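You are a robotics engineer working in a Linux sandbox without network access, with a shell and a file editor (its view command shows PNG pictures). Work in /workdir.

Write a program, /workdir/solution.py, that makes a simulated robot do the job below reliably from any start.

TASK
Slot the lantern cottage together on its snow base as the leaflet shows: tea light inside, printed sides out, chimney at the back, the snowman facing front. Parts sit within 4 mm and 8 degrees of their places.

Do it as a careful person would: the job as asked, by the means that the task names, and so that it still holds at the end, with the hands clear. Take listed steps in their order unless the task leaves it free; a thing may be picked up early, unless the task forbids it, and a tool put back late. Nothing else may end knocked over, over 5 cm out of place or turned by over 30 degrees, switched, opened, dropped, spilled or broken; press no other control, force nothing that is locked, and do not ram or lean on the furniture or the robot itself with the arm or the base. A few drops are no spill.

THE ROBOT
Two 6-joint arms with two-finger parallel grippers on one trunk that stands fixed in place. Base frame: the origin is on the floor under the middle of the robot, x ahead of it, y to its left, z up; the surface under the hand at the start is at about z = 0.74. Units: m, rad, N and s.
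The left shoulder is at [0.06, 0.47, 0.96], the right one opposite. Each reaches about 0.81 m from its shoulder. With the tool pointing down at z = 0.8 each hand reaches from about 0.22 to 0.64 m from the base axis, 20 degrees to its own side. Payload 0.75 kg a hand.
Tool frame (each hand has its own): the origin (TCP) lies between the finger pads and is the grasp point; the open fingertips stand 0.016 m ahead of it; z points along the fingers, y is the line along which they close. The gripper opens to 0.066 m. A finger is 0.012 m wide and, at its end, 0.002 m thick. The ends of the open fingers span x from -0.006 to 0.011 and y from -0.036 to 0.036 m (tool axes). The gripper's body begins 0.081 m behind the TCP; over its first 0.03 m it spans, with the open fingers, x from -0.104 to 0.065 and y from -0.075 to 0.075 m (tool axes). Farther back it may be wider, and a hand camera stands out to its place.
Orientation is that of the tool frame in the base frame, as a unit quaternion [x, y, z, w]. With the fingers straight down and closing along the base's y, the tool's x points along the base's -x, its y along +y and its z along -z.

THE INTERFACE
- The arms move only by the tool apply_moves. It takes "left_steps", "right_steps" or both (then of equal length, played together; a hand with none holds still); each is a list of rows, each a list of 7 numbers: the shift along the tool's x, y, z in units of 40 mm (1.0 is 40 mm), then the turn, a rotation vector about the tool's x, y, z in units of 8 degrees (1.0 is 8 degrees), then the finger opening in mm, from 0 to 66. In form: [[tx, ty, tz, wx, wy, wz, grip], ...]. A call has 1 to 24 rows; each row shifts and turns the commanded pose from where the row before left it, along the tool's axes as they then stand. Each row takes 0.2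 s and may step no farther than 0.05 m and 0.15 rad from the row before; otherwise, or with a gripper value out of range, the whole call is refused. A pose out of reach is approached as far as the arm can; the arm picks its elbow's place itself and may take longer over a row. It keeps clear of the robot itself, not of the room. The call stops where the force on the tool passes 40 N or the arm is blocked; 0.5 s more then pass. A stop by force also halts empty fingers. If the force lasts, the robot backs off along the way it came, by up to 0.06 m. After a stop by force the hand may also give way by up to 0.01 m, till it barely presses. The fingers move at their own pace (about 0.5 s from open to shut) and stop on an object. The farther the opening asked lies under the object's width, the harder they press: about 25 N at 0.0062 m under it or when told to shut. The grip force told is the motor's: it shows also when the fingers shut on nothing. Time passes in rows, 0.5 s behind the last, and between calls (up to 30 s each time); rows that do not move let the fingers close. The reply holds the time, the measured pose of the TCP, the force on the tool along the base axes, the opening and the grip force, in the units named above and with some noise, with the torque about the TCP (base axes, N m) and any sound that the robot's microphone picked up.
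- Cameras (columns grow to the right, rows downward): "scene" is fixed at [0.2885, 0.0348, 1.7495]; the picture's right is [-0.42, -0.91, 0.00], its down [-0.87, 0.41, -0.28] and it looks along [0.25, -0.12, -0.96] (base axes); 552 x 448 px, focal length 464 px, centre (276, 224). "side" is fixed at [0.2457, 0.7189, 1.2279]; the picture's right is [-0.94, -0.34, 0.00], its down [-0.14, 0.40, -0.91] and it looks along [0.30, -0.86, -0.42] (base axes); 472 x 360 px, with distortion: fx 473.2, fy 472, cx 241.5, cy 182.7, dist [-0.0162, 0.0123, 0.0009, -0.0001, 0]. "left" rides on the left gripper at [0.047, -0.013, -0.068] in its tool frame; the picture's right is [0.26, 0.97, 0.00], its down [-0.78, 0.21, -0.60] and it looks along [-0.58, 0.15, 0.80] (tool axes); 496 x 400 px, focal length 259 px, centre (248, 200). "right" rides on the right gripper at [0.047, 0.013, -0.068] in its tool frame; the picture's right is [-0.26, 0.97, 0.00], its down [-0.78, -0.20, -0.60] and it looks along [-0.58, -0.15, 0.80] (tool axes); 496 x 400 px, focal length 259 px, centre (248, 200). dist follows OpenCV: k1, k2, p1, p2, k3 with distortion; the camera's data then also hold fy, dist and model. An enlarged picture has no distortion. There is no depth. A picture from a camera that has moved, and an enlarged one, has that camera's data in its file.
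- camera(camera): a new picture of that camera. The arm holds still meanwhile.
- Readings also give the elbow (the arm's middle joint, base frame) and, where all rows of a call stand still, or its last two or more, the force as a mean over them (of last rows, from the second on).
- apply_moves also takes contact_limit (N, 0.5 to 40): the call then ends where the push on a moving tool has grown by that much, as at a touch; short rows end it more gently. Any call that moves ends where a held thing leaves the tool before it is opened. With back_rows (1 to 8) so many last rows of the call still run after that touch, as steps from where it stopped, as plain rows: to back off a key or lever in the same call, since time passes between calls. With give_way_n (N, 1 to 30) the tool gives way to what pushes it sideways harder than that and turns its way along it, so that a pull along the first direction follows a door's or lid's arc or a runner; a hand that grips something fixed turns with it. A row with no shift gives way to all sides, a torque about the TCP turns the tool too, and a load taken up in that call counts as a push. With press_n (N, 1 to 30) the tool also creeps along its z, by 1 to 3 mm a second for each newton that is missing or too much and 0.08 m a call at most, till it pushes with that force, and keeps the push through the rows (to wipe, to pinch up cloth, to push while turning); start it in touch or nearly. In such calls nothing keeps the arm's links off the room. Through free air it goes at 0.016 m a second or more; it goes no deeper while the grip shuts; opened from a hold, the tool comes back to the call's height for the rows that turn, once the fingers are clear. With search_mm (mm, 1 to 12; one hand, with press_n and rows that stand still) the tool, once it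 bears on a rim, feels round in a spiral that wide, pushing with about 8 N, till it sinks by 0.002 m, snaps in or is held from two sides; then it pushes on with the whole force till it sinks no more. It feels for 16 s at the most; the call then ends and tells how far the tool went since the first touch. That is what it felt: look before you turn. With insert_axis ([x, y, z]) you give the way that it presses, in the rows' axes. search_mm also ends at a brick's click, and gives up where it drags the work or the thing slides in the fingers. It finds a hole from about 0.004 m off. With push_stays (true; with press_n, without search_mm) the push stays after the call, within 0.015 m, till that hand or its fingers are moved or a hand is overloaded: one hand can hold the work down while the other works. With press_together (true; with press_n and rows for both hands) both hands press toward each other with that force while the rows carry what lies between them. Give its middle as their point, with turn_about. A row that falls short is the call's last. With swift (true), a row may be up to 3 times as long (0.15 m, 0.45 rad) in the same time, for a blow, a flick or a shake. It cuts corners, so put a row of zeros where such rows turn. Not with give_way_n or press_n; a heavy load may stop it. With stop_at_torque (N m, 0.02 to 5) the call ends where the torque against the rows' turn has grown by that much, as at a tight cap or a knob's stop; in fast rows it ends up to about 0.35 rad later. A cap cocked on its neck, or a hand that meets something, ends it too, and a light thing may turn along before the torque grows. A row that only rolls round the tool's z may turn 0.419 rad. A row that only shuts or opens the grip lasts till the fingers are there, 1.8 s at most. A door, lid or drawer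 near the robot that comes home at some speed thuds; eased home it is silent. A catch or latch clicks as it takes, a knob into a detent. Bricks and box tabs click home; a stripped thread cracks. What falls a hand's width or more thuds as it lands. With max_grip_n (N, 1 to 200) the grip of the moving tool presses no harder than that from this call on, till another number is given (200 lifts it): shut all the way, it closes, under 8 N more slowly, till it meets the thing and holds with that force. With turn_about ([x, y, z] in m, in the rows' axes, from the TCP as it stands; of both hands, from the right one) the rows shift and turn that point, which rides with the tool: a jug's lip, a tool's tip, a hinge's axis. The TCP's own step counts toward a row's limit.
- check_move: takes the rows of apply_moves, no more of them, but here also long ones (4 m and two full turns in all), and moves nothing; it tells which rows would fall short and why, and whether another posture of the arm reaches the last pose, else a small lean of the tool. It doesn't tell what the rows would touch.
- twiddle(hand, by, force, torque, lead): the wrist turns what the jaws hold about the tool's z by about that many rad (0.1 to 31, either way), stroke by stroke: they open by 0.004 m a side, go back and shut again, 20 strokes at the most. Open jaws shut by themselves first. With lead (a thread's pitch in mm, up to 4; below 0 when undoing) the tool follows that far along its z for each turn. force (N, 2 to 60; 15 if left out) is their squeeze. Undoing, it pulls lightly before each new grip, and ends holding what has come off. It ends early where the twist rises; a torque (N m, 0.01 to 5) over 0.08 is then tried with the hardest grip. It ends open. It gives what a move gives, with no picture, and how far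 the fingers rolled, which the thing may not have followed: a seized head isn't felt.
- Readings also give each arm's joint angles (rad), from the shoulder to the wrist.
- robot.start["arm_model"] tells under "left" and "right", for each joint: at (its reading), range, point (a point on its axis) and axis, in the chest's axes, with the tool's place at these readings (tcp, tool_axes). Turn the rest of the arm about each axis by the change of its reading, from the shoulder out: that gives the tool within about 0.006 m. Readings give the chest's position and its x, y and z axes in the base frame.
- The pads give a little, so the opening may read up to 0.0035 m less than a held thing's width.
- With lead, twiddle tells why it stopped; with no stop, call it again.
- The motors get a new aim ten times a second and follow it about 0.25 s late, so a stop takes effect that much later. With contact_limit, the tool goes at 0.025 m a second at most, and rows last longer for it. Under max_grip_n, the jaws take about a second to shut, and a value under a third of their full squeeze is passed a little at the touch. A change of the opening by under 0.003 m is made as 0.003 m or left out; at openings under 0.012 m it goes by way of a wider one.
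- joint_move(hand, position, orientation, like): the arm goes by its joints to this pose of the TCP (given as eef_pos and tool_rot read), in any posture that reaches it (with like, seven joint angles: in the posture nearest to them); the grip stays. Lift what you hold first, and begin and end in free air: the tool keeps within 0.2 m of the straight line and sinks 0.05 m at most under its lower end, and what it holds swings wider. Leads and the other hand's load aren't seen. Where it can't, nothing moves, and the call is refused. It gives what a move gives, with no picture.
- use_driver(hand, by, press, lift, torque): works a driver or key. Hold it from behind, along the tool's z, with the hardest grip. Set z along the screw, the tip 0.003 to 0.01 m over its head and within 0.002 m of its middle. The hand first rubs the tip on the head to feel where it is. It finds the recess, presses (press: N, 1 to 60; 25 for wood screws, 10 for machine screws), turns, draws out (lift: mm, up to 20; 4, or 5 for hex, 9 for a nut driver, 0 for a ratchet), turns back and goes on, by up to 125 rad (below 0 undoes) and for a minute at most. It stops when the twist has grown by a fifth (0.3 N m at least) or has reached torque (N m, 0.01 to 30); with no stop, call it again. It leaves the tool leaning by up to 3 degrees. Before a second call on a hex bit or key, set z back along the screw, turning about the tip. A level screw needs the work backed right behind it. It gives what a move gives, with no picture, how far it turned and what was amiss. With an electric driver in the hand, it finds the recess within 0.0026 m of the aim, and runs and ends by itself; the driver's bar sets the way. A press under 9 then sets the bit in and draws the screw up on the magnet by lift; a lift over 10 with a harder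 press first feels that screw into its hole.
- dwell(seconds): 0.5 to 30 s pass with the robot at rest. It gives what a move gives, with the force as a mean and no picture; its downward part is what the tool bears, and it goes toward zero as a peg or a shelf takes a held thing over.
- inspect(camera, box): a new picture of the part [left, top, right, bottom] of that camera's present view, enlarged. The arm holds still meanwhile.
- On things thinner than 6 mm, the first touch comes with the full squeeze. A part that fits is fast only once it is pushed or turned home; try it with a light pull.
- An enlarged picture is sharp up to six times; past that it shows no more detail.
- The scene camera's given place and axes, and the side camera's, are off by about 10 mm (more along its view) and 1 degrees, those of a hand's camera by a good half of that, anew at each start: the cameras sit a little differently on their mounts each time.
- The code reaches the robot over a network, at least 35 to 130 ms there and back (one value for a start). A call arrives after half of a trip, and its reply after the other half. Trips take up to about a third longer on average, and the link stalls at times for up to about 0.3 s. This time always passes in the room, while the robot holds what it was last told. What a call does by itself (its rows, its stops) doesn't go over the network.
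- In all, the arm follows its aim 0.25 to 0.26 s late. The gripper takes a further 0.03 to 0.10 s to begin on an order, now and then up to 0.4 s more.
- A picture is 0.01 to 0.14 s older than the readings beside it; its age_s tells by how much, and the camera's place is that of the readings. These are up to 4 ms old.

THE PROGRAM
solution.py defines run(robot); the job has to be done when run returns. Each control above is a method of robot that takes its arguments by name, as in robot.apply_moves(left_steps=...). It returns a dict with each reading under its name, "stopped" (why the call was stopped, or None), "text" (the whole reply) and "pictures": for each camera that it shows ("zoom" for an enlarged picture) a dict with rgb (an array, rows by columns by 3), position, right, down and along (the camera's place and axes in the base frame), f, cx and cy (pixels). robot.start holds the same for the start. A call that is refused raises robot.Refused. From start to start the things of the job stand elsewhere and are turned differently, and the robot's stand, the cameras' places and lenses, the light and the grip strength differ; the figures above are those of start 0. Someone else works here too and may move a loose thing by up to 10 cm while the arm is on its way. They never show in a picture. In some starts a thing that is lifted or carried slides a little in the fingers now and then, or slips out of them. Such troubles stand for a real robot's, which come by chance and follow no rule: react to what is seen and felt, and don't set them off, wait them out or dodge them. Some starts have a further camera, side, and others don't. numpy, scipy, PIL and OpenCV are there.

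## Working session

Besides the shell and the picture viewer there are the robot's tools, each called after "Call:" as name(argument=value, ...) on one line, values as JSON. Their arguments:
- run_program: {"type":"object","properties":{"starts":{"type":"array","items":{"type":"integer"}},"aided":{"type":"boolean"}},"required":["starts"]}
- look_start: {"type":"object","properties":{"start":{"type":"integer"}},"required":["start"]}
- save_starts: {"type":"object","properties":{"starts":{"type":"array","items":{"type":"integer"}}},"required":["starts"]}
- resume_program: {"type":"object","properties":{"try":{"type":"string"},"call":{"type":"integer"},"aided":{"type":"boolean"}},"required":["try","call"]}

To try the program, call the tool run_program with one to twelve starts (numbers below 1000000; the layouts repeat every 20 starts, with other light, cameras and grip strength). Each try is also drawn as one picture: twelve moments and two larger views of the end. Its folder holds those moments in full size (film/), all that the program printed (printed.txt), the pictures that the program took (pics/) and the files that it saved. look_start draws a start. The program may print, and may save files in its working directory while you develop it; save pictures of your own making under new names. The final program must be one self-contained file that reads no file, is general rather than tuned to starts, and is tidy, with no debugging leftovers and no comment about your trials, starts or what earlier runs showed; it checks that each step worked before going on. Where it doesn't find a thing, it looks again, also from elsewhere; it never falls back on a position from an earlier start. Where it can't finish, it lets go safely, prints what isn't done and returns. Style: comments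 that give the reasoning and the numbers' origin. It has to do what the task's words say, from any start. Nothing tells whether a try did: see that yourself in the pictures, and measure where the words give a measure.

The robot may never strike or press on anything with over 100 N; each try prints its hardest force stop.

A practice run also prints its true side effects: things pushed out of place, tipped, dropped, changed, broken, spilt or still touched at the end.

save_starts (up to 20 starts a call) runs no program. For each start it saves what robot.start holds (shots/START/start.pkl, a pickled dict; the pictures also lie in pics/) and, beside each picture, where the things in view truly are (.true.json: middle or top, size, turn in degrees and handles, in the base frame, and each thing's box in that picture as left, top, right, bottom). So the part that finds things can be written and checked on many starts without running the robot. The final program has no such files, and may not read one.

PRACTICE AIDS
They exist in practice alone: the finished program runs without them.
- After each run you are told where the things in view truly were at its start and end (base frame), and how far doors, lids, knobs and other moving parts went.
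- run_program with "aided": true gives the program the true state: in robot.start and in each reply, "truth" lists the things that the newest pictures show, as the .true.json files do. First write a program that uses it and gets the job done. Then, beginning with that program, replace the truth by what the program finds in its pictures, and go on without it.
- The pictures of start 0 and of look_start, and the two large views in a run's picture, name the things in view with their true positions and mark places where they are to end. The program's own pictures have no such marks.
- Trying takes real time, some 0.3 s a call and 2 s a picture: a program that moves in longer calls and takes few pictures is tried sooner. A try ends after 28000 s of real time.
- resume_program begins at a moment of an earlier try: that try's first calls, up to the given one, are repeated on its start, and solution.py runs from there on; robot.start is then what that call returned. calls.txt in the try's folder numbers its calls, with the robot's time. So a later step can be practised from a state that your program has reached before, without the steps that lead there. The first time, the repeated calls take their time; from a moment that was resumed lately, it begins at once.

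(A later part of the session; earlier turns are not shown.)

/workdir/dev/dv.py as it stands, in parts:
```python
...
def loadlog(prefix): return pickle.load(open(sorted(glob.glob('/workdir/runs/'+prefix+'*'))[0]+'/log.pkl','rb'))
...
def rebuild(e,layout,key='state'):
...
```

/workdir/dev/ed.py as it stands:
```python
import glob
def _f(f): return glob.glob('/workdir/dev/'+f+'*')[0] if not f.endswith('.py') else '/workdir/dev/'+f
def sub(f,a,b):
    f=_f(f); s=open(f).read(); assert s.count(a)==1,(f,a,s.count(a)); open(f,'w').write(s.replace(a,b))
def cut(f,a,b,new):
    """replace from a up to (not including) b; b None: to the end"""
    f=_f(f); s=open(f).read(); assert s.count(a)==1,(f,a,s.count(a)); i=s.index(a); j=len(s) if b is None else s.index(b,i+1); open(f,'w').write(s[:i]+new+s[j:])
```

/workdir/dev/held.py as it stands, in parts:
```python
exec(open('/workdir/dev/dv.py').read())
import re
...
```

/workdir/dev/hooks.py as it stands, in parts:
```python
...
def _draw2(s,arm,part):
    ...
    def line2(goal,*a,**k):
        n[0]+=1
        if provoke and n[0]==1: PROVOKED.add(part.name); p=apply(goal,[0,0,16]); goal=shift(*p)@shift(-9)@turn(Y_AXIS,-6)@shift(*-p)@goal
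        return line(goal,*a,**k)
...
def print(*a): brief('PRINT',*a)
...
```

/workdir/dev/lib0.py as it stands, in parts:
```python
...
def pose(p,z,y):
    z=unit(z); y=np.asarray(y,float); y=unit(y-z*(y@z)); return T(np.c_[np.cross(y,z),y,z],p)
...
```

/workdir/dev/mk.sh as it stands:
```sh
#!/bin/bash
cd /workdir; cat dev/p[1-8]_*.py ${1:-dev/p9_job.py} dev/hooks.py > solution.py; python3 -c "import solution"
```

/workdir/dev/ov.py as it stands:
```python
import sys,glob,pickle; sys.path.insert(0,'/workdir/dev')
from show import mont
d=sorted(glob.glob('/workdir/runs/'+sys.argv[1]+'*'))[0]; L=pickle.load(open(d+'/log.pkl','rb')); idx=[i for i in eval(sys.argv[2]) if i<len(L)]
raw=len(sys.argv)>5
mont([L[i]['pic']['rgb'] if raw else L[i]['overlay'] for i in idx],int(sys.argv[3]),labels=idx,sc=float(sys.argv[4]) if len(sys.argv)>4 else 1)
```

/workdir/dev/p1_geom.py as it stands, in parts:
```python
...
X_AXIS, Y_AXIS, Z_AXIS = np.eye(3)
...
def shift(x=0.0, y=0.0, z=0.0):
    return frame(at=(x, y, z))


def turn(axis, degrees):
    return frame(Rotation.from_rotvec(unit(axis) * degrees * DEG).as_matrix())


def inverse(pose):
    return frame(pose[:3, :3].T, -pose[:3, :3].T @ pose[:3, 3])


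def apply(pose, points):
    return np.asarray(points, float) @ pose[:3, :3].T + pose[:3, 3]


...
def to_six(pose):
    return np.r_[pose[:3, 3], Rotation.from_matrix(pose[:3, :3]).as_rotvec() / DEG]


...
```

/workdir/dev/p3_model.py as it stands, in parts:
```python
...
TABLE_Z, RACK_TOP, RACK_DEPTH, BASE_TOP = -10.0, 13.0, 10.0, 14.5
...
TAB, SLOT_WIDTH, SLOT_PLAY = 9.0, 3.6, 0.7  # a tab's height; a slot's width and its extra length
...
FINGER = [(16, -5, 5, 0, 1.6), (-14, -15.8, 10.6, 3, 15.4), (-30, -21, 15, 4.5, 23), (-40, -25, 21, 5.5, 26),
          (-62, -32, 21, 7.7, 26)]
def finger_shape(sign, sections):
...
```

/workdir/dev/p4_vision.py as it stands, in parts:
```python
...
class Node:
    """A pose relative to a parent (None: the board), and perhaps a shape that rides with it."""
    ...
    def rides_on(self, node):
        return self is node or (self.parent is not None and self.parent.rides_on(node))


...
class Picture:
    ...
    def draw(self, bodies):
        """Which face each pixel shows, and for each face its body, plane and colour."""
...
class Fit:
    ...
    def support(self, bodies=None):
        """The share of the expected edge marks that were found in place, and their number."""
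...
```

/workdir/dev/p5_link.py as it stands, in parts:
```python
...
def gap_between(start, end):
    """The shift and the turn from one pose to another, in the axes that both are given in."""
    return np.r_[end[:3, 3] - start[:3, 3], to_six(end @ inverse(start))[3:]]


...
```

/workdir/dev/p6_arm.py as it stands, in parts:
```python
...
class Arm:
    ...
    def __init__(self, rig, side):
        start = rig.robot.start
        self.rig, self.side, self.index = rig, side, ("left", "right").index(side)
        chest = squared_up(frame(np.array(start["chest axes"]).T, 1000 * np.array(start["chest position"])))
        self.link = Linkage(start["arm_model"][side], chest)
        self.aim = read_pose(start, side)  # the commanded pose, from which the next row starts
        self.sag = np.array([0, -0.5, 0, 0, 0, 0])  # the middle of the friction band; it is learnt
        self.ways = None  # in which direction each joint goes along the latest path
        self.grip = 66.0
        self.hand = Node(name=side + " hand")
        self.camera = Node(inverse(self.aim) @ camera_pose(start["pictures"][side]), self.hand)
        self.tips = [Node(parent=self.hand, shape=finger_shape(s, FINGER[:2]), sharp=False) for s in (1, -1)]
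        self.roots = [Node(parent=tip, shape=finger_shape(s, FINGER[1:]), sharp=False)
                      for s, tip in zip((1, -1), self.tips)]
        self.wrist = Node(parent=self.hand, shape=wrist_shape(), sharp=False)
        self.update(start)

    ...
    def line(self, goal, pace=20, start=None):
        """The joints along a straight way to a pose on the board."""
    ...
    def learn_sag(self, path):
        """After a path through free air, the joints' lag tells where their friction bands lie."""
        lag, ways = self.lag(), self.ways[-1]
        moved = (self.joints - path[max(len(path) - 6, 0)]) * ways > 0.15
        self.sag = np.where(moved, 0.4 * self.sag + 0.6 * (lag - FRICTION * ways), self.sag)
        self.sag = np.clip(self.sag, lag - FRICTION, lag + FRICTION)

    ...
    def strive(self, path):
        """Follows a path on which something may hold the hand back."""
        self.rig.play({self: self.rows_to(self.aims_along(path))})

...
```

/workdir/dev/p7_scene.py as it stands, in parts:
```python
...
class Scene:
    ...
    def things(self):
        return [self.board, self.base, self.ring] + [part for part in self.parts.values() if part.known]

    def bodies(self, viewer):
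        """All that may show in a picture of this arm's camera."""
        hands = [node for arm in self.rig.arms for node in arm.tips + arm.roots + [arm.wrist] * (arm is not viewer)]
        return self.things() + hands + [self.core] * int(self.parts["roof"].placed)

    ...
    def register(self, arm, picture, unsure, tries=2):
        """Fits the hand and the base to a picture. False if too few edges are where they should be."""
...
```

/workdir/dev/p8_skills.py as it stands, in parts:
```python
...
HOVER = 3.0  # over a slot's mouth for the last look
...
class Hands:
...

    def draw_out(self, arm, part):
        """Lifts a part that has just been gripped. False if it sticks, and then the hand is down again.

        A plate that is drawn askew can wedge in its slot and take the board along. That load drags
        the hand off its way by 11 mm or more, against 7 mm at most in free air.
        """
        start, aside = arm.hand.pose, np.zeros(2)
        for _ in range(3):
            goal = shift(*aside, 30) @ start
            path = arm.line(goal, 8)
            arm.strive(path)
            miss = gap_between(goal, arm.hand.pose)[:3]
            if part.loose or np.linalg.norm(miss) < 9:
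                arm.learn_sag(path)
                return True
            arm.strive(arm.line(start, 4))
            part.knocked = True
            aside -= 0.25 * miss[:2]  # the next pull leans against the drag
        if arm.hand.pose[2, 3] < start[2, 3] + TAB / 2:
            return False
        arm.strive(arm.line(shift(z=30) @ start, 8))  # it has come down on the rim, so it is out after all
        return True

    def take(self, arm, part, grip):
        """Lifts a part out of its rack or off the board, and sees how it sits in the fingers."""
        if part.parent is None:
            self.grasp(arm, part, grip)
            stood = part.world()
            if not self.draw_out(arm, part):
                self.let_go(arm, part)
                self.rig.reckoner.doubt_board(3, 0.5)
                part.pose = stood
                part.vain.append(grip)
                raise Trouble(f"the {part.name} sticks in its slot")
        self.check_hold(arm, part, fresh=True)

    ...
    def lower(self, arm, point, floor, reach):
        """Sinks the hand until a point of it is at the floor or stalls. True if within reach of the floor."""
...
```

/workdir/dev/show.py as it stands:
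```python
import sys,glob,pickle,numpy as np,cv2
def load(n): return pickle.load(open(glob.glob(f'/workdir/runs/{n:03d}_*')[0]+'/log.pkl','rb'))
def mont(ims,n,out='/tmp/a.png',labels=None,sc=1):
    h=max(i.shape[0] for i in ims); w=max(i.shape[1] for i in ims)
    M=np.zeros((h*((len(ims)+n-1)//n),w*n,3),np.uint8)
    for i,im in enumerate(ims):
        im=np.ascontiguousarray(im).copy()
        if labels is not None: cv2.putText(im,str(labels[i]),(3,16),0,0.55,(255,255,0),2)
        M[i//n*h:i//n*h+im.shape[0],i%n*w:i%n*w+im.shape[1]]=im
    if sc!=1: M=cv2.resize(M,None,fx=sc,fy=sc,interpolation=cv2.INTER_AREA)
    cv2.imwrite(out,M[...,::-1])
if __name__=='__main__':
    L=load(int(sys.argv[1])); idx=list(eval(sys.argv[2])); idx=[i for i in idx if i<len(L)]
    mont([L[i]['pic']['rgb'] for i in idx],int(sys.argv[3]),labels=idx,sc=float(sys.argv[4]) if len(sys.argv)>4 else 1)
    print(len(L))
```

```bash
cd /workdir; python3 dev/ov.py 038_start1010 "[46,47,50,53]" 2 1.4; cp /tmp/a.png /tmp/b.png; python3 dev/ov.py 038_start1016 "[49,52,56,60]" 2 1.4; awk -v a="#66 " -v b="#92 " 'index($0,a){p=1} p{print} index($0,b){exit}' runs/038_start1016/trace.txt | cut -c1-200
```

```text
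  #66 c226 l z1.0 ok 0.83/302 dh [ 0.9 -0.2 -0.1  0.   0.1 -0.1]
  #67 c227 l z2.3 ok 0.75/286 dh [-0.2  0.  -0.1  0.   0.   0. ]
  #68 c227 search chimney True [-106.2   -8.7   14.5] [-0.0, 0.0, 1.0] 1
grasp c227 t438 roof lean 1
  travel c228 l to [ 22.7  -0.5 178.3] err [ 1.3 -0.8  1.2 -0.2  0.  -0.2] t449
  #69 c229 l z1.0 ok 0.98/232 dh [ 0.   0.5  0.2 -0.1  0.   0.1] | roof 0.95/76 [ 0.3  0.5  0.  -0.1 -0.7 -0.7]
  settle c232 True [ 1.2 -0.9  1.9] [ 0.4  0.  -1.2]
  set_grip c233 l 0 -> 1.7
  draw c234 [-2.3  1.7 23.   0.3  0.3  0.3] [ 0.9 -0.3 -5.2]
  #70 c235 l z1.0 ok 0.93/209 dh [-0.3  0.1 -0.1  0.  -0.1 -0.1] | roof 0.97/37 [ 0.1  0.1  0.3 -0.  -0.4 -0.1]
set_down c235 t459 roof [-90. 190.   0.]
  travel c237 l to [-90.1 188.9  84.6] err [ 2.6 -1.7  4.5 -0.7 -0.7  0. ] t466
  #71 c238 l z1.0 ok 0.95/167 dh [-0.1 -0.3  0.1 -0.   0.1  0. ] | roof 0.99/93 [-0.6 -0.1 -2.  -0.   0.9  0.1]
  sink c240 6.1 -> [-90.4 189.9  67.6] F [-2.9  2.5 13.4]
let_go c240 t470 err [ 115.8 -190.7   67.6    0.    -0.6   90.1]
  set_grip c241 l 15 -> 14.8
find c242 t473 roof
  travel c243 l to [-131.2  191.9  268.2] err [-0.3  1.2  0.2 -0.1 -0.3  0.2] t478
  #72 c244 l z1.0 ok 0.96/263 dh [ 0.6 -0.3 -0.1  0.   0.   0. ]
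  #73 c244 search roof True [-90.5 190.5  30.1] [0.0, -0.0, 1.0] -90
  sits c244 door gable True [ 1.8  0.4 -0.  -0.3  1.9 -0. ]
  sits c244 back gable True [-0.1  0.1  0.   0.3 -0.1 -0.2]
review c244 t478 
  travel c245 l to [ 42.4  98.8 208.3] err [-0.6 -0.2 -5.4  0.6  0.5  0. ] t491
  #74 c246 l z1.0 ok 0.86/246 dh [ 1.6  0.6 -0.3 -0.1  0.   0.1]
  #75 c247 l z2.4 | door gable 0.98/107 [-0.4 -0.1  0.1  0.  -3.1  0. ]
  sits c247 door gable False [ 4.6  0.5  0.  -0.3  5.  -0. ]
  # | back gable 0.93/65 [ 0.1  0.   0.  -0.   0.  -0.1]
  sits c247 back gable True [-0.   0.1  0.   0.3 -0.1 -0.1]
  # | right wall 1.00/54 [ 0.1  0.6 -0.  -0.2  0.1  0.1]
  sits c247 right wall True [-0.2  0.2  0.1  0.  -0.  -0.1]
  # | left wall 0.83/126 [-0.4 -0.3  0.3 -0.  -0.1  0. ]
  sits c247 left wall True [-0.3 -0.3 -0.6 -0.1 -0.1 -0.1]
  travel c248 l to [ 42.2  97.6 171.8] err [1.3 0.8 1.1 0.2 0.1 0.1] t496
  #76 c249 l z1.0 ok 0.90/237 dh [-0.1  0.1  0.2  0.  -0.1  0. ]
  #77 c250 l z2.4 | door gable 0.98/129 [ 0.2 -0.2  0.2 -0.1  0.1  0. ]
  sits c250 door gable False [ 4.5  0.7 -0.2 -0.2  4.9 -0. ]
  sits c250 door gable False [ 4.5  0.7 -0.2 -0.2  4.9 -0. ]
  review c250 False
grasp c250 t496 door gable lean 5
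  travel c251 l to [-17.8  11.2 138.5] err [-1.7  0.2 -2.8  0.1  0.6 -0.2] t501
  #78 c252 l z1.0 ok 0.87/249 dh [-0.4 -0.  -0.2  0.  -0.   0. ] | door gable 0.75/70 [-0.   0.1 -0.  -0.   0.5 -0.2]
  set_grip c254 l 0 -> 1.7
let_go c255 t508 err [ 0.5 -0.5 -0.6  0.1  0.3  0.2]
  set_grip c257 l 15 -> 14.8
  #79 c259 l z1.0 ok 0.91/176 dh [ 0.   0.  -0.1 -0.  -0.   0.1] | door gable 0.70/59 [-0.2  0.1 -0.   0.1  0.5 -0.2]
  sits c259 door gable True [-0.1 -0.2  0.  -0.1 -0.5  0.2]
  sits c259 back gable True [ 0.1 -0.   0.   0.3 -0.1 -0.1]
review c259 t512 
  travel c260 l to [ 42.4  98.8 208.3] err [ 1.6  0.4  2.1 -0.1 -0.4 -0.1] t516
  #80 c261 l z1.0 ok 0.88/245 dh [ 0.5  0.3 -0.2 -0.1  0.  -0.1]
  #81 c262 l z2.4 | door gable 0.94/85 [ 0.   0.1 -0.  -0.  -0.2  0.1]
  sits c262 door gable True [-0.  -0.3  0.  -0.  -0.3  0.1]
  # | back gable 0.76/67 [-0.4 -0.1 -0.   0.  -0.1 -0.2]
  sits c262 back gable True [-0.4 -0.2  0.1  0.3 -0.2  0.1]
  # | right wall 1.00/47 [ 0.2 -0.5 -0.3  0.3  0.4 -0.2]
  sits c262 right wall True [-0.7 -0.2  0.5  0.5 -0.3  0.1]
  # | left wall 0.81/119 [-0.5  0.6 -0.2 -0.1 -0.  -0.1]
  sits c262 left wall True [-0.8 -0.9 -0.3 -0.1 -0.2 -0.1]
  review c262 True
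grasp c262 t516 roof lean 0
  travel c263 l to [-90.4 189.4 109.1] err [ 0.7 -1.7  4.5 -0.6 -0.3  0.2] t524
  #82 c264 l z1.0 ok 0.94/343 dh [-0.4 -0.7  0.1 -0.1  0.1  0.1] | roof 0.88/105 [-0.2 -0.1  0.2  0.   0.   0.2]
  set_grip c266 l 0 -> 1.7
  draw c267 [-1.1 -0.9 30.8 -0.1 -0.2 -0.5] [-1.6  0.2 -4.4]
  #83 c268 l z1.0 ok 0.95/166 dh [-0.1 -0.2 -0.   0.  -0.  -0.1] | roof 0.97/91 [ 0.1 -0.1  1.  -0.1 -0.1  0.1]
seat c268 t532 roof [25.   0.  68.6]
  travel c270 l to [ 25.5   0.1 157.3] err [ 2.5  2.4 -3.8  0.4  0.1 -0.1] t539
  #84 c271 l z1.0 ok 0.98/223 dh [ 0.2 -0.3  0.2  0.1  0.   0. ] | roof 0.98/40 [-0.1  0.1 -0.1  0.   0.  -0. ]
  #85 c273 l z1.0 ok 0.94/206 dh [ 0.1  0.2  0.1 -0.   0.  -0. ] | roof 0.95/40 [ 0.6  0.  -0.2 -0.  -0.5 -0. ]
  settle c277 True [ 0.9 -1.  -1.4] [-0.2  0.9  0.7] [-0.3  1.  -0.8] [ 0.2  0.8 -0. ]
  dip c278 6.2 -> [ 24.7   0.1 108.1] F [-0.8  1.3  1.7]
  dip c279 2.2 -> [ 23.8   1.5 103.7] F [-8.6  6.6 -1.2]
  sink c280 3.9 -> [ 24.4   1.1 102.6] F [-1.   1.3  2.1]
let_go c280 t551 err [ 0.7 -1.1 -5.7 -0.9 -0.6 -0.3]
  set_grip c281 l 15 -> 14.8
  #86 c283 l z1.0 ok 0.96/221 dh [-0.2 -0.1 -0.3  0.1 -0.1 -0. ] | roof 1.00/57 [-0.2 -0.1  0.2 -0.  -0.3  0.2]
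  sits c283 roof True [ 0.4  0.2 -0.2  0.   0.3 -0.2]
grasp c283 t554 chimney lean 0
  travel c285 l to [-106.2   -8.7   74.5] err [ 1.4  0.7  5.8 -0.4 -0.6  0.1] t566
  #87 c286 l z1.0 ok 0.99/126 dh [ 0.4 -0.6 -0.3  0.2  0.   0. ] | chimney 0.94/29 [ 0.   0.5  0.  -0.   0.   0.1]
  set_grip c288 l 0 -> 14.8
  draw c289 [-0.9  1.1 28.2  0.2  0.1  0.2] [ 0.3  0.5 -5.3]
  #88 c290 l z1.0 ok 0.96/106 dh [ 0.1 -0.   0.2  0.  -0.   0. ] | chimney 0.97/31 [-0.3 -0.   0.5 -0.   0.5 -0. ]
seat c290 t572 chimney [ 48.6  -0.  129. ]
  travel c292 l to [ 49.3   0.  169.2] err [ 0.1 -2.1 -0.5 -0.2  0.5 -0.4] t581
  #89 c293 l z1.0 ok 0.91/297 dh [-0.1 -0.8  0.3  0.2  0.   0. ] | chimney 0.87/26 [-0.1  0.   0.1  0.   0.7  0. ]
  #90 c294 l z1.0 ok 0.93/237 dh [ 0.2  0.1  0.4 -0.   0.   0. ] | roof 0.89/63 [-0.1 -0.   0.  -0.   0.1 -0.1]
  sits c294 roof True [ 0.6  0.2 -0.2  0.   0.3 -0.1]
  #91 c296 l z1.0 ok 0.95/283 dh [ 0.1 -0.1 -0.2  0.   0.  -0. ]
  #92 c297 l z2.5 ok 0.92/140 dh [ 0.1 -0.1 -0.2 -0.1 -0.1 -0. ] | chimney 0.70/51 [ 0.  -0.  -0.1  0.  -0.5 -0. ]
```

View /tmp/b.png

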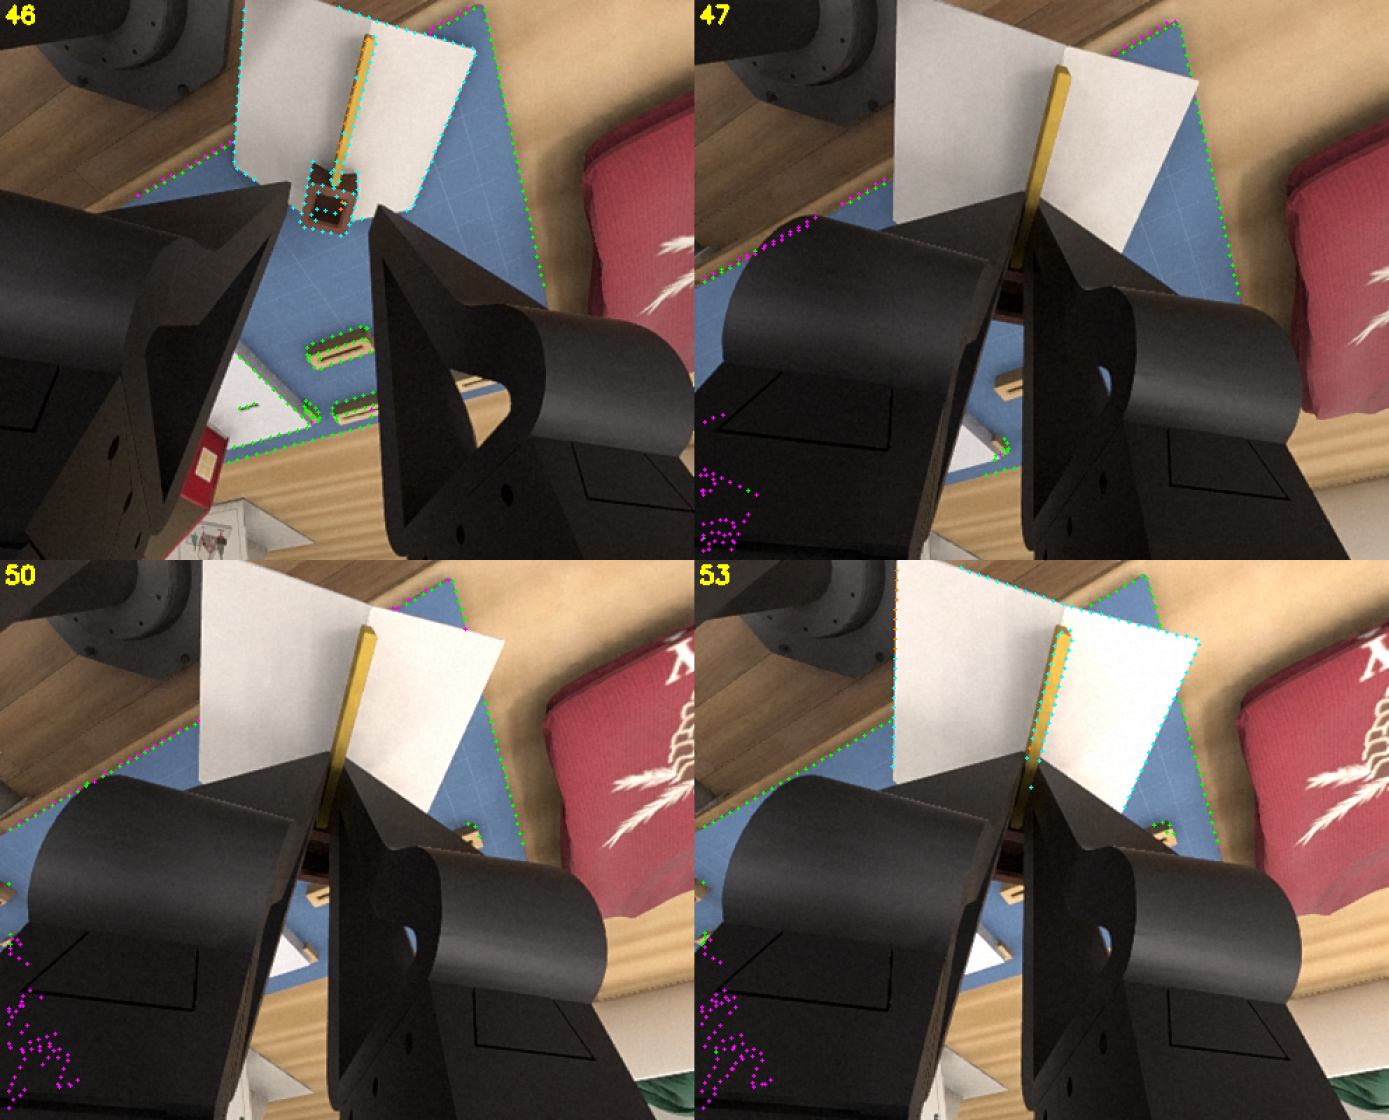

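View /tmp/a.png

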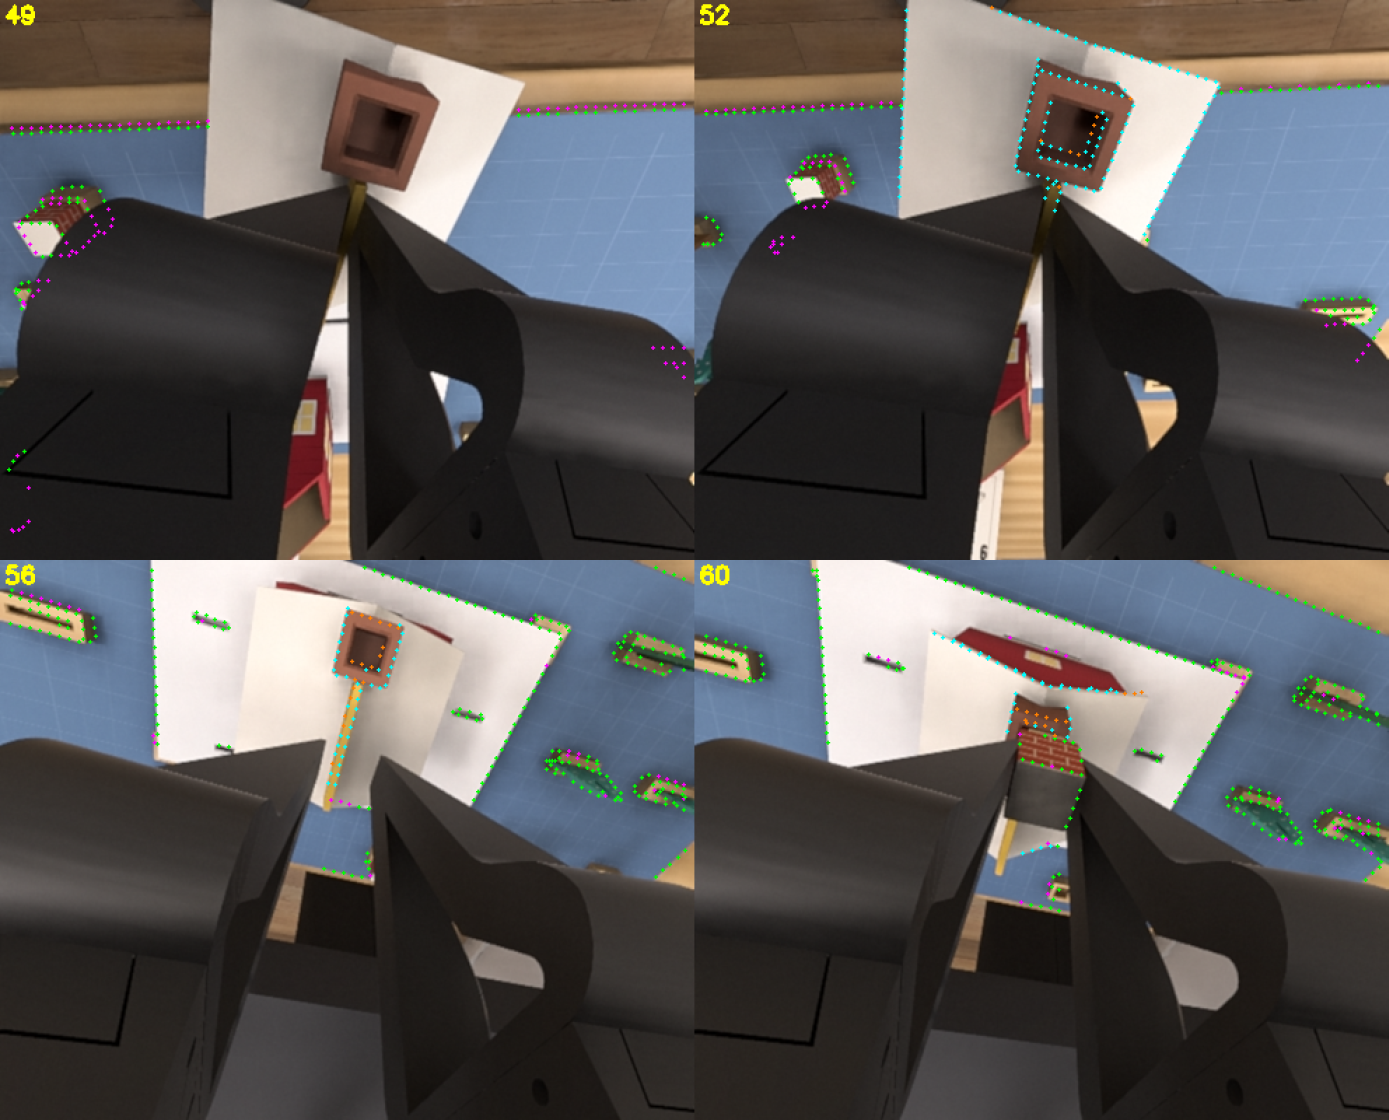

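```bash
cd /workdir; sed -n 120,170p dev/p3_model.py; cat > /tmp/f1.py <<'EOF'
exec(open('/workdir/dev/dv.py').read())
ims=[]
for run,lay,idx in (('038_start1016',16,[49,48,4,5]),('038_start1010',10,[47,80])):
    L=loadlog(run)
    for i in idx:
        e=L[i]; sc,arm,pic=rebuild(e,lay,'after'); ids,o,p,c=pic.draw(arm.tips+arm.roots)
        im=(255*(pic.rgb/255.)**.6).astype('u1').copy(); m=(ids>0).astype('u1'); cs,_=cv2.findContours(m,cv2.RETR_LIST,cv2.CHAIN_APPROX_NONE); cv2.drawContours(im,cs,-1,(255,255,0),1)
        cv2.putText(im,f'{i} {arm.side} {arm.opening:.0f}',(3,14),0,.5,(255,0,255)); ims.append(cv2.resize(im,(496,400)))
cv2.imwrite('/tmp/a.png',np.vstack([np.hstack(ims[:3]),np.hstack(ims[3:])])[...,::-1])
EOF
python3 /tmp/f1.py
```

```text
def roof_shape():
    """Its origin lies midway between the eaves, and its ridge runs along x, to the chimney's socket."""
    shape = slab([(0, 41.9), (50, 0), (50, 4.2), (0, 45.8)], -40, 40, WHITE)
    shape.add(block(49, 3, 43, 59.7, GOLD, -11.5))
    return shape.add(holder((19.8, 19.8), (11.8, 11.8), 34, SOCKET_TOP, SOCKET_TOP - 11, CLAY, SOCKET_X, 0))


def tea_light_shape():
    shape = Shape().prism(circle(18, 0), circle(18, 17), np.multiply(CREAM, 1.6), top=CREAM)  # its side glows
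    flame = [circle(r, z, corners=8) for r, z in ((2.3, 17), (4.3, 22), (3.2, 27), (0.4, 33))]
    for low, high in zip(flame, flame[1:]):
        shape.band(low, high, FLAME)
    return shape


def chimney_shape():
    """Its origin is where the peg leaves the body."""
    return block(16, 16, 0, 29 - PEG, BRICK, top=WHITE, bottom=(175, 175, 177)).add(block(11, 11, -PEG, 0, TAN))


# The gripper, in the tool's frame. A finger is given by its sections: z, the range of x, how far
# its inner face recedes on the -x side, and its thickness.
FINGERTIP = 16.0
FINGER = [(16, -5, 5, 0, 1.6), (-14, -15.8, 10.6, 3, 15.4), (-30, -21, 15, 4.5, 23), (-40, -25, 21, 5.5, 26),
          (-62, -32, 21, 7.7, 26)]


def finger_shape(sign, sections):
    loops = [np.array([[x0, sign * y, z], [x1, sign * y / 6, z], [x1, sign * t, z], [x0, sign * t, z]])[::sign]
             for z, x0, x1, y, t in sections]
    shape = Shape().face(loops[0], BLACK).face(loops[-1][::-1], BLACK)
    for high, low in zip(loops, loops[1:]):
        for i in range(4):  # its sides are twisted, so each is made of two triangles
            shape.face([low[i - 1], low[i], high[i]], BLACK).face([low[i - 1], high[i], high[i - 1]], BLACK)
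    return shape


def wrist_shape():
    """The finger rail, the housing on one side of it and the camera on the other."""
    shape = block(60, 150, -125, -81, BLACK, -5).add(block(104, 64, -140, -81, BLACK, -52))
    return shape.add(block(40, 64, -110, -56, BLACK, 45))
```

View /tmp/a.png

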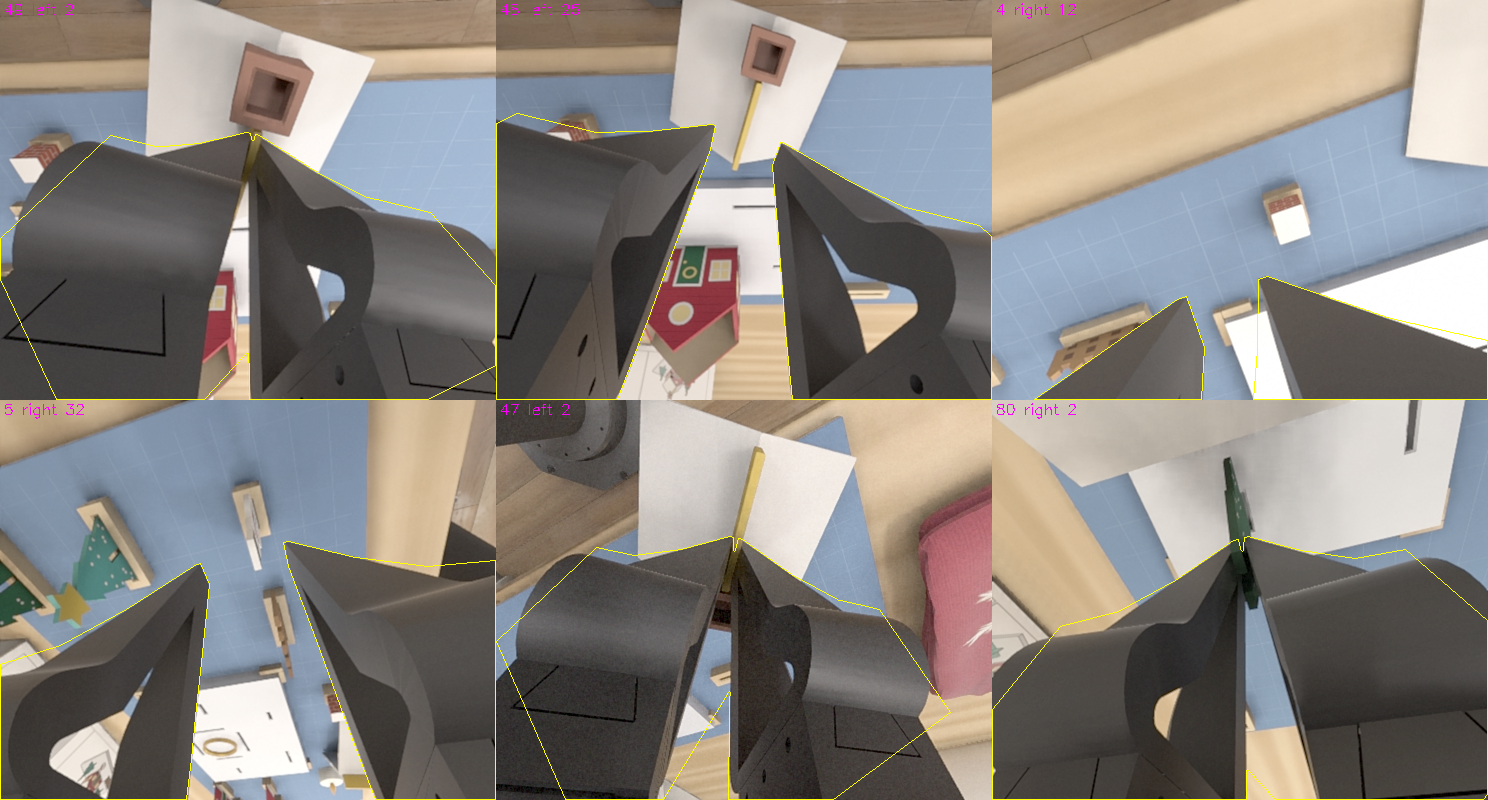

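```bash
cd /workdir; cat > /tmp/f1.py <<'EOF'
exec(open('/workdir/dev/dv.py').read())
S=[FINGER[1],(-24,-19,14,4,21.5),(-31,-21,18,4.6,27),(-40,-25,22,5.5,32),(-62,-32,24,7.7,44)]
ims=[]
for run,lay,idx in (('038_start1016',16,[49,48,30,5]),('038_start1010',10,[47,80]),('038_start1013',13,[12,90,14])):
    L=loadlog(run)
    for i in idx:
        e=L[i]; sc,arm,pic=rebuild(e,lay,'after'); scr=[Node(parent=t,shape=finger_shape(s,S)) for s,t in zip((1,-1),arm.tips)]
        im=(255*(pic.rgb/255.)**.6).astype('u1').copy()
        for b,col in ((arm.roots,(255,255,0)),(scr,(255,0,0))):
            ids,o,p,c=pic.draw(arm.tips+b); m=(ids>0).astype('u1'); cs,_=cv2.findContours(m,cv2.RETR_LIST,cv2.CHAIN_APPROX_NONE); cv2.drawContours(im,cs,-1,col,1)
        cv2.putText(im,f'{i} {arm.side} {arm.opening:.0f}',(3,14),0,.5,(255,0,255)); ims.append(cv2.resize(im,(496,400)))
cv2.imwrite('/tmp/a.png',np.vstack([np.hstack(ims[k:k+3]) for k in (0,3,6)])[...,::-1])
EOF
python3 /tmp/f1.py
```

```text
(no output)
```

View /tmp/a.png

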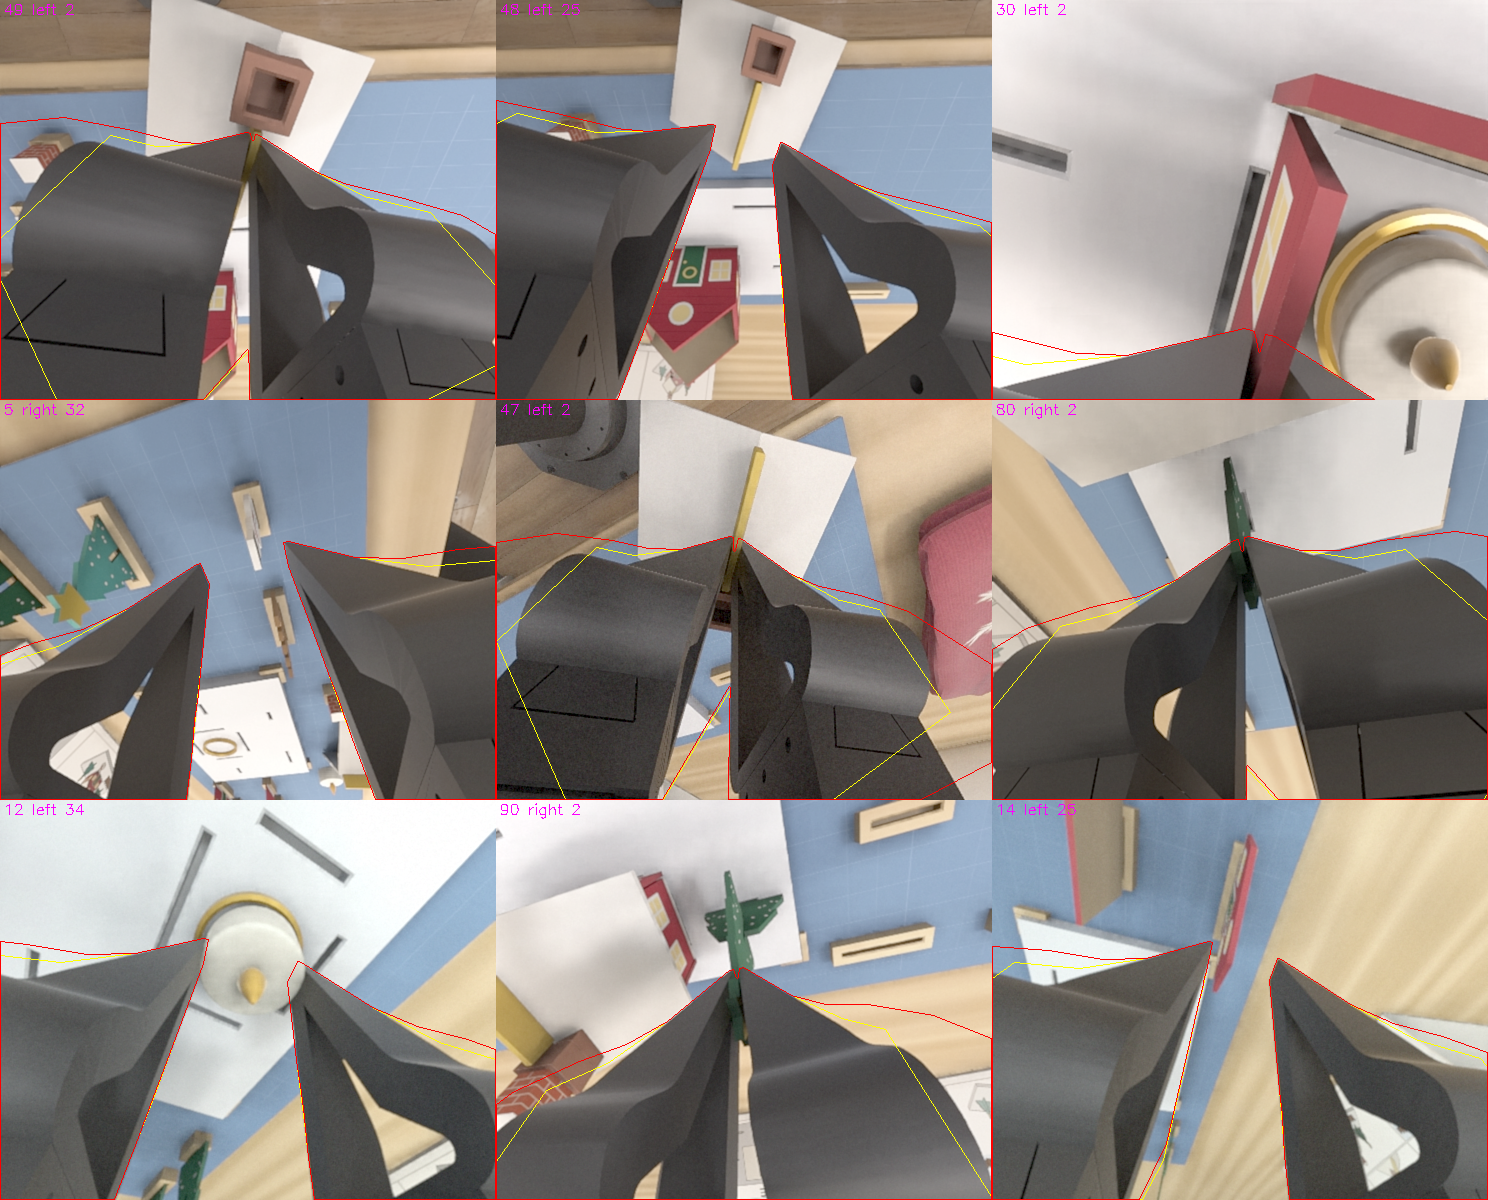

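```bash
cd /workdir; cat > /tmp/e2.py <<'EOF'
exec(open('/workdir/dev/ed.py').read())
sub('p3',"""          (-62, -32, 21, 7.7, 26)]
""","""          (-62, -32, 21, 7.7, 26)]
SCREEN = FINGER[1:3] + [(-40, -25, 21, 5.5, 30), (-62, -32, 21, 7.7, 44)]  # what it and its slider hide from the camera
""")
sub('p6',"""        self.roots = [Node(parent=tip, shape=finger_shape(s, FINGER[1:]), sharp=False)
                      for s, tip in zip((1, -1), self.tips)]
""","""        self.roots, self.screens = ([Node(parent=tip, shape=finger_shape(s, sections), sharp=False)
                                     for s, tip in zip((1, -1), self.tips)] for sections in (FINGER[1:], SCREEN))
""")
sub('p7',"for node in arm.tips + arm.roots + [arm.wrist] * (arm is not viewer)]","for node in arm.tips + arm.screens + [arm.wrist] * (arm is not viewer)]")
cut('p8',"    def draw_out(self","    def take(",'''    def draw_out(self, arm, part):
        """Lifts a part that has just been gripped. False if it sticks, and then the hand is down again.

        A plate that is drawn askew can wedge in its slot and take the board along. That load drags
        the hand off its way by 11 mm or more, against 7 mm at most in free air.
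        """
        start = arm.hand.pose
        path = arm.line(shift(z=30) @ start, 8)
        arm.strive(path)
        if part.loose or np.linalg.norm(gap_between(shift(z=30) @ start, arm.hand.pose)[:3]) < 9:
            arm.learn_sag(path)
            return True
        arm.strive(arm.line(shift(z=RACK_DEPTH + HOVER) @ start, 4))
        if self.lower(arm, np.zeros(3), start[2, 3], TAB / 2):
            return False
        part.knocked = True  # it has come down on the rim, so it was out after all
        arm.strive(arm.line(shift(z=30) @ start, 8))
        return True

''')
sub('hooks.py',"p=apply(goal,[0,0,16]); goal=shift(*p)@shift(-9)@turn(Y_AXIS,-6)@shift(*-p)@goal","goal=shift(z=-24)@goal if part.name=='snowman' else shift(-11)@goal")
EOF
python3 /tmp/e2.py; awk 'length>120{print FILENAME": "FNR}' dev/p[1-9]_*.py
cat > dev/regs.py <<'EOF'
exec(open('/workdir/dev/dv.py').read())
np.set_printoptions(precision=1,suppress=True,linewidth=220)
_Fit=Fit; LAST=[None]
class Fit(_Fit):
    def __init__(s,*a,**k): _Fit.__init__(s,*a,**k); LAST[0]=s
R=[]
for run in sys.argv[1].split(','):
    L=loadlog(run); lay=int(run.split('start')[1])
    for i,e in enumerate(L):
        if 'ok' not in e: continue
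        out=[]
        for new in (0,1):
            sc,arm,pic=rebuild(e,lay); keep=[a.screens for a in sc.rig.arms]
            if not new:
                for a in sc.rig.arms: a.screens=a.roots
            ok=sc.register(arm,pic,[sc.parts[n] for n in e['blunt']],2 if pic.f<300 else 1)
            out.append((ok,*LAST[0].support([b for b in sc.things() if not b.rides_on(arm.hand)]),arm.hand.pose.copy()))
            for a,k in zip(sc.rig.arms,keep): a.screens=k
        d=to_six(inverse(out[0][3])@out[1][3]); R.append((out[0][1],out[1][1],*np.abs(d)))
        if not(out[0][0] and out[1][0]) or out[1][1]<.65 or np.abs(d[:3]).max()>.6: print(run,i,pic.f>300,'%s %.2f/%d'%out[0][:3],'-> %s %.2f/%d'%out[1][:3],d)
R=np.array(R); print(len(R),np.round(R.mean(0),3).tolist(),np.percentile(R[:,:2],[1,5,25],axis=0).round(2).tolist())
EOF
export OMP_NUM_THREADS=1; time python3 dev/regs.py 038_start1010,038_start1016,038_start1022
```

```text
038_start1010 47 False False 0.44/60 -> True 0.79/50 [-0.  -0.2  0.1  0.   0.   0. ]
038_start1010 48 False False 0.44/59 -> True 0.77/51 [-0.2 -0.2  0.   0.   0.   0. ]
038_start1010 49 False False 0.42/58 -> True 0.76/50 [-0.6 -0.1 -0.1 -0.  -0.1  0. ]
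038_start1010 50 False False 0.40/55 -> True 0.84/37 [-0.   0.1  0.   0.   0.   0. ]
038_start1010 51 False False 0.47/59 -> True 0.83/40 [-0.5  0.2 -0.1 -0.   0.   0. ]
038_start1010 52 False False 0.39/49 -> True 0.84/43 [-1.   0.6 -0.1 -0.  -0.   0. ]
038_start1010 87 True False 1.00/2 -> False 1.00/2 [0. 0. 0. 0. 0. 0.]
038_start1016 49 False False 0.44/69 -> False 0.50/39 [0. 0. 0. 0. 0. 0.]
038_start1016 50 False False 0.45/73 -> True 0.53/41 [-0.4  0.  -0.   0.   0.  -0. ]
038_start1016 51 False False 0.21/35 -> True 0.51/40 [-0.9  0.1  0.  -0.   0.  -0.1]
038_start1016 52 False True 0.65/96 -> True 0.70/71 [-0.2 -0.7  0.2 -0.1  0.  -0. ]
038_start1022 16 False True 0.59/305 -> True 0.61/307 [ 0.2 -0.   0.7 -0.2 -0.1  0.1]
038_start1022 63 False True 0.60/28 -> True 0.60/28 [0. 0. 0. 0. 0. 0.]
385 [0.885, 0.902, 0.026, 0.018, 0.017, 0.006, 0.006, 0.005] [[0.44, 0.61], [0.69, 0.73], [0.87, 0.87]]
real	5m36.754s
user	5m5.392s
sys	0m9.606s
```

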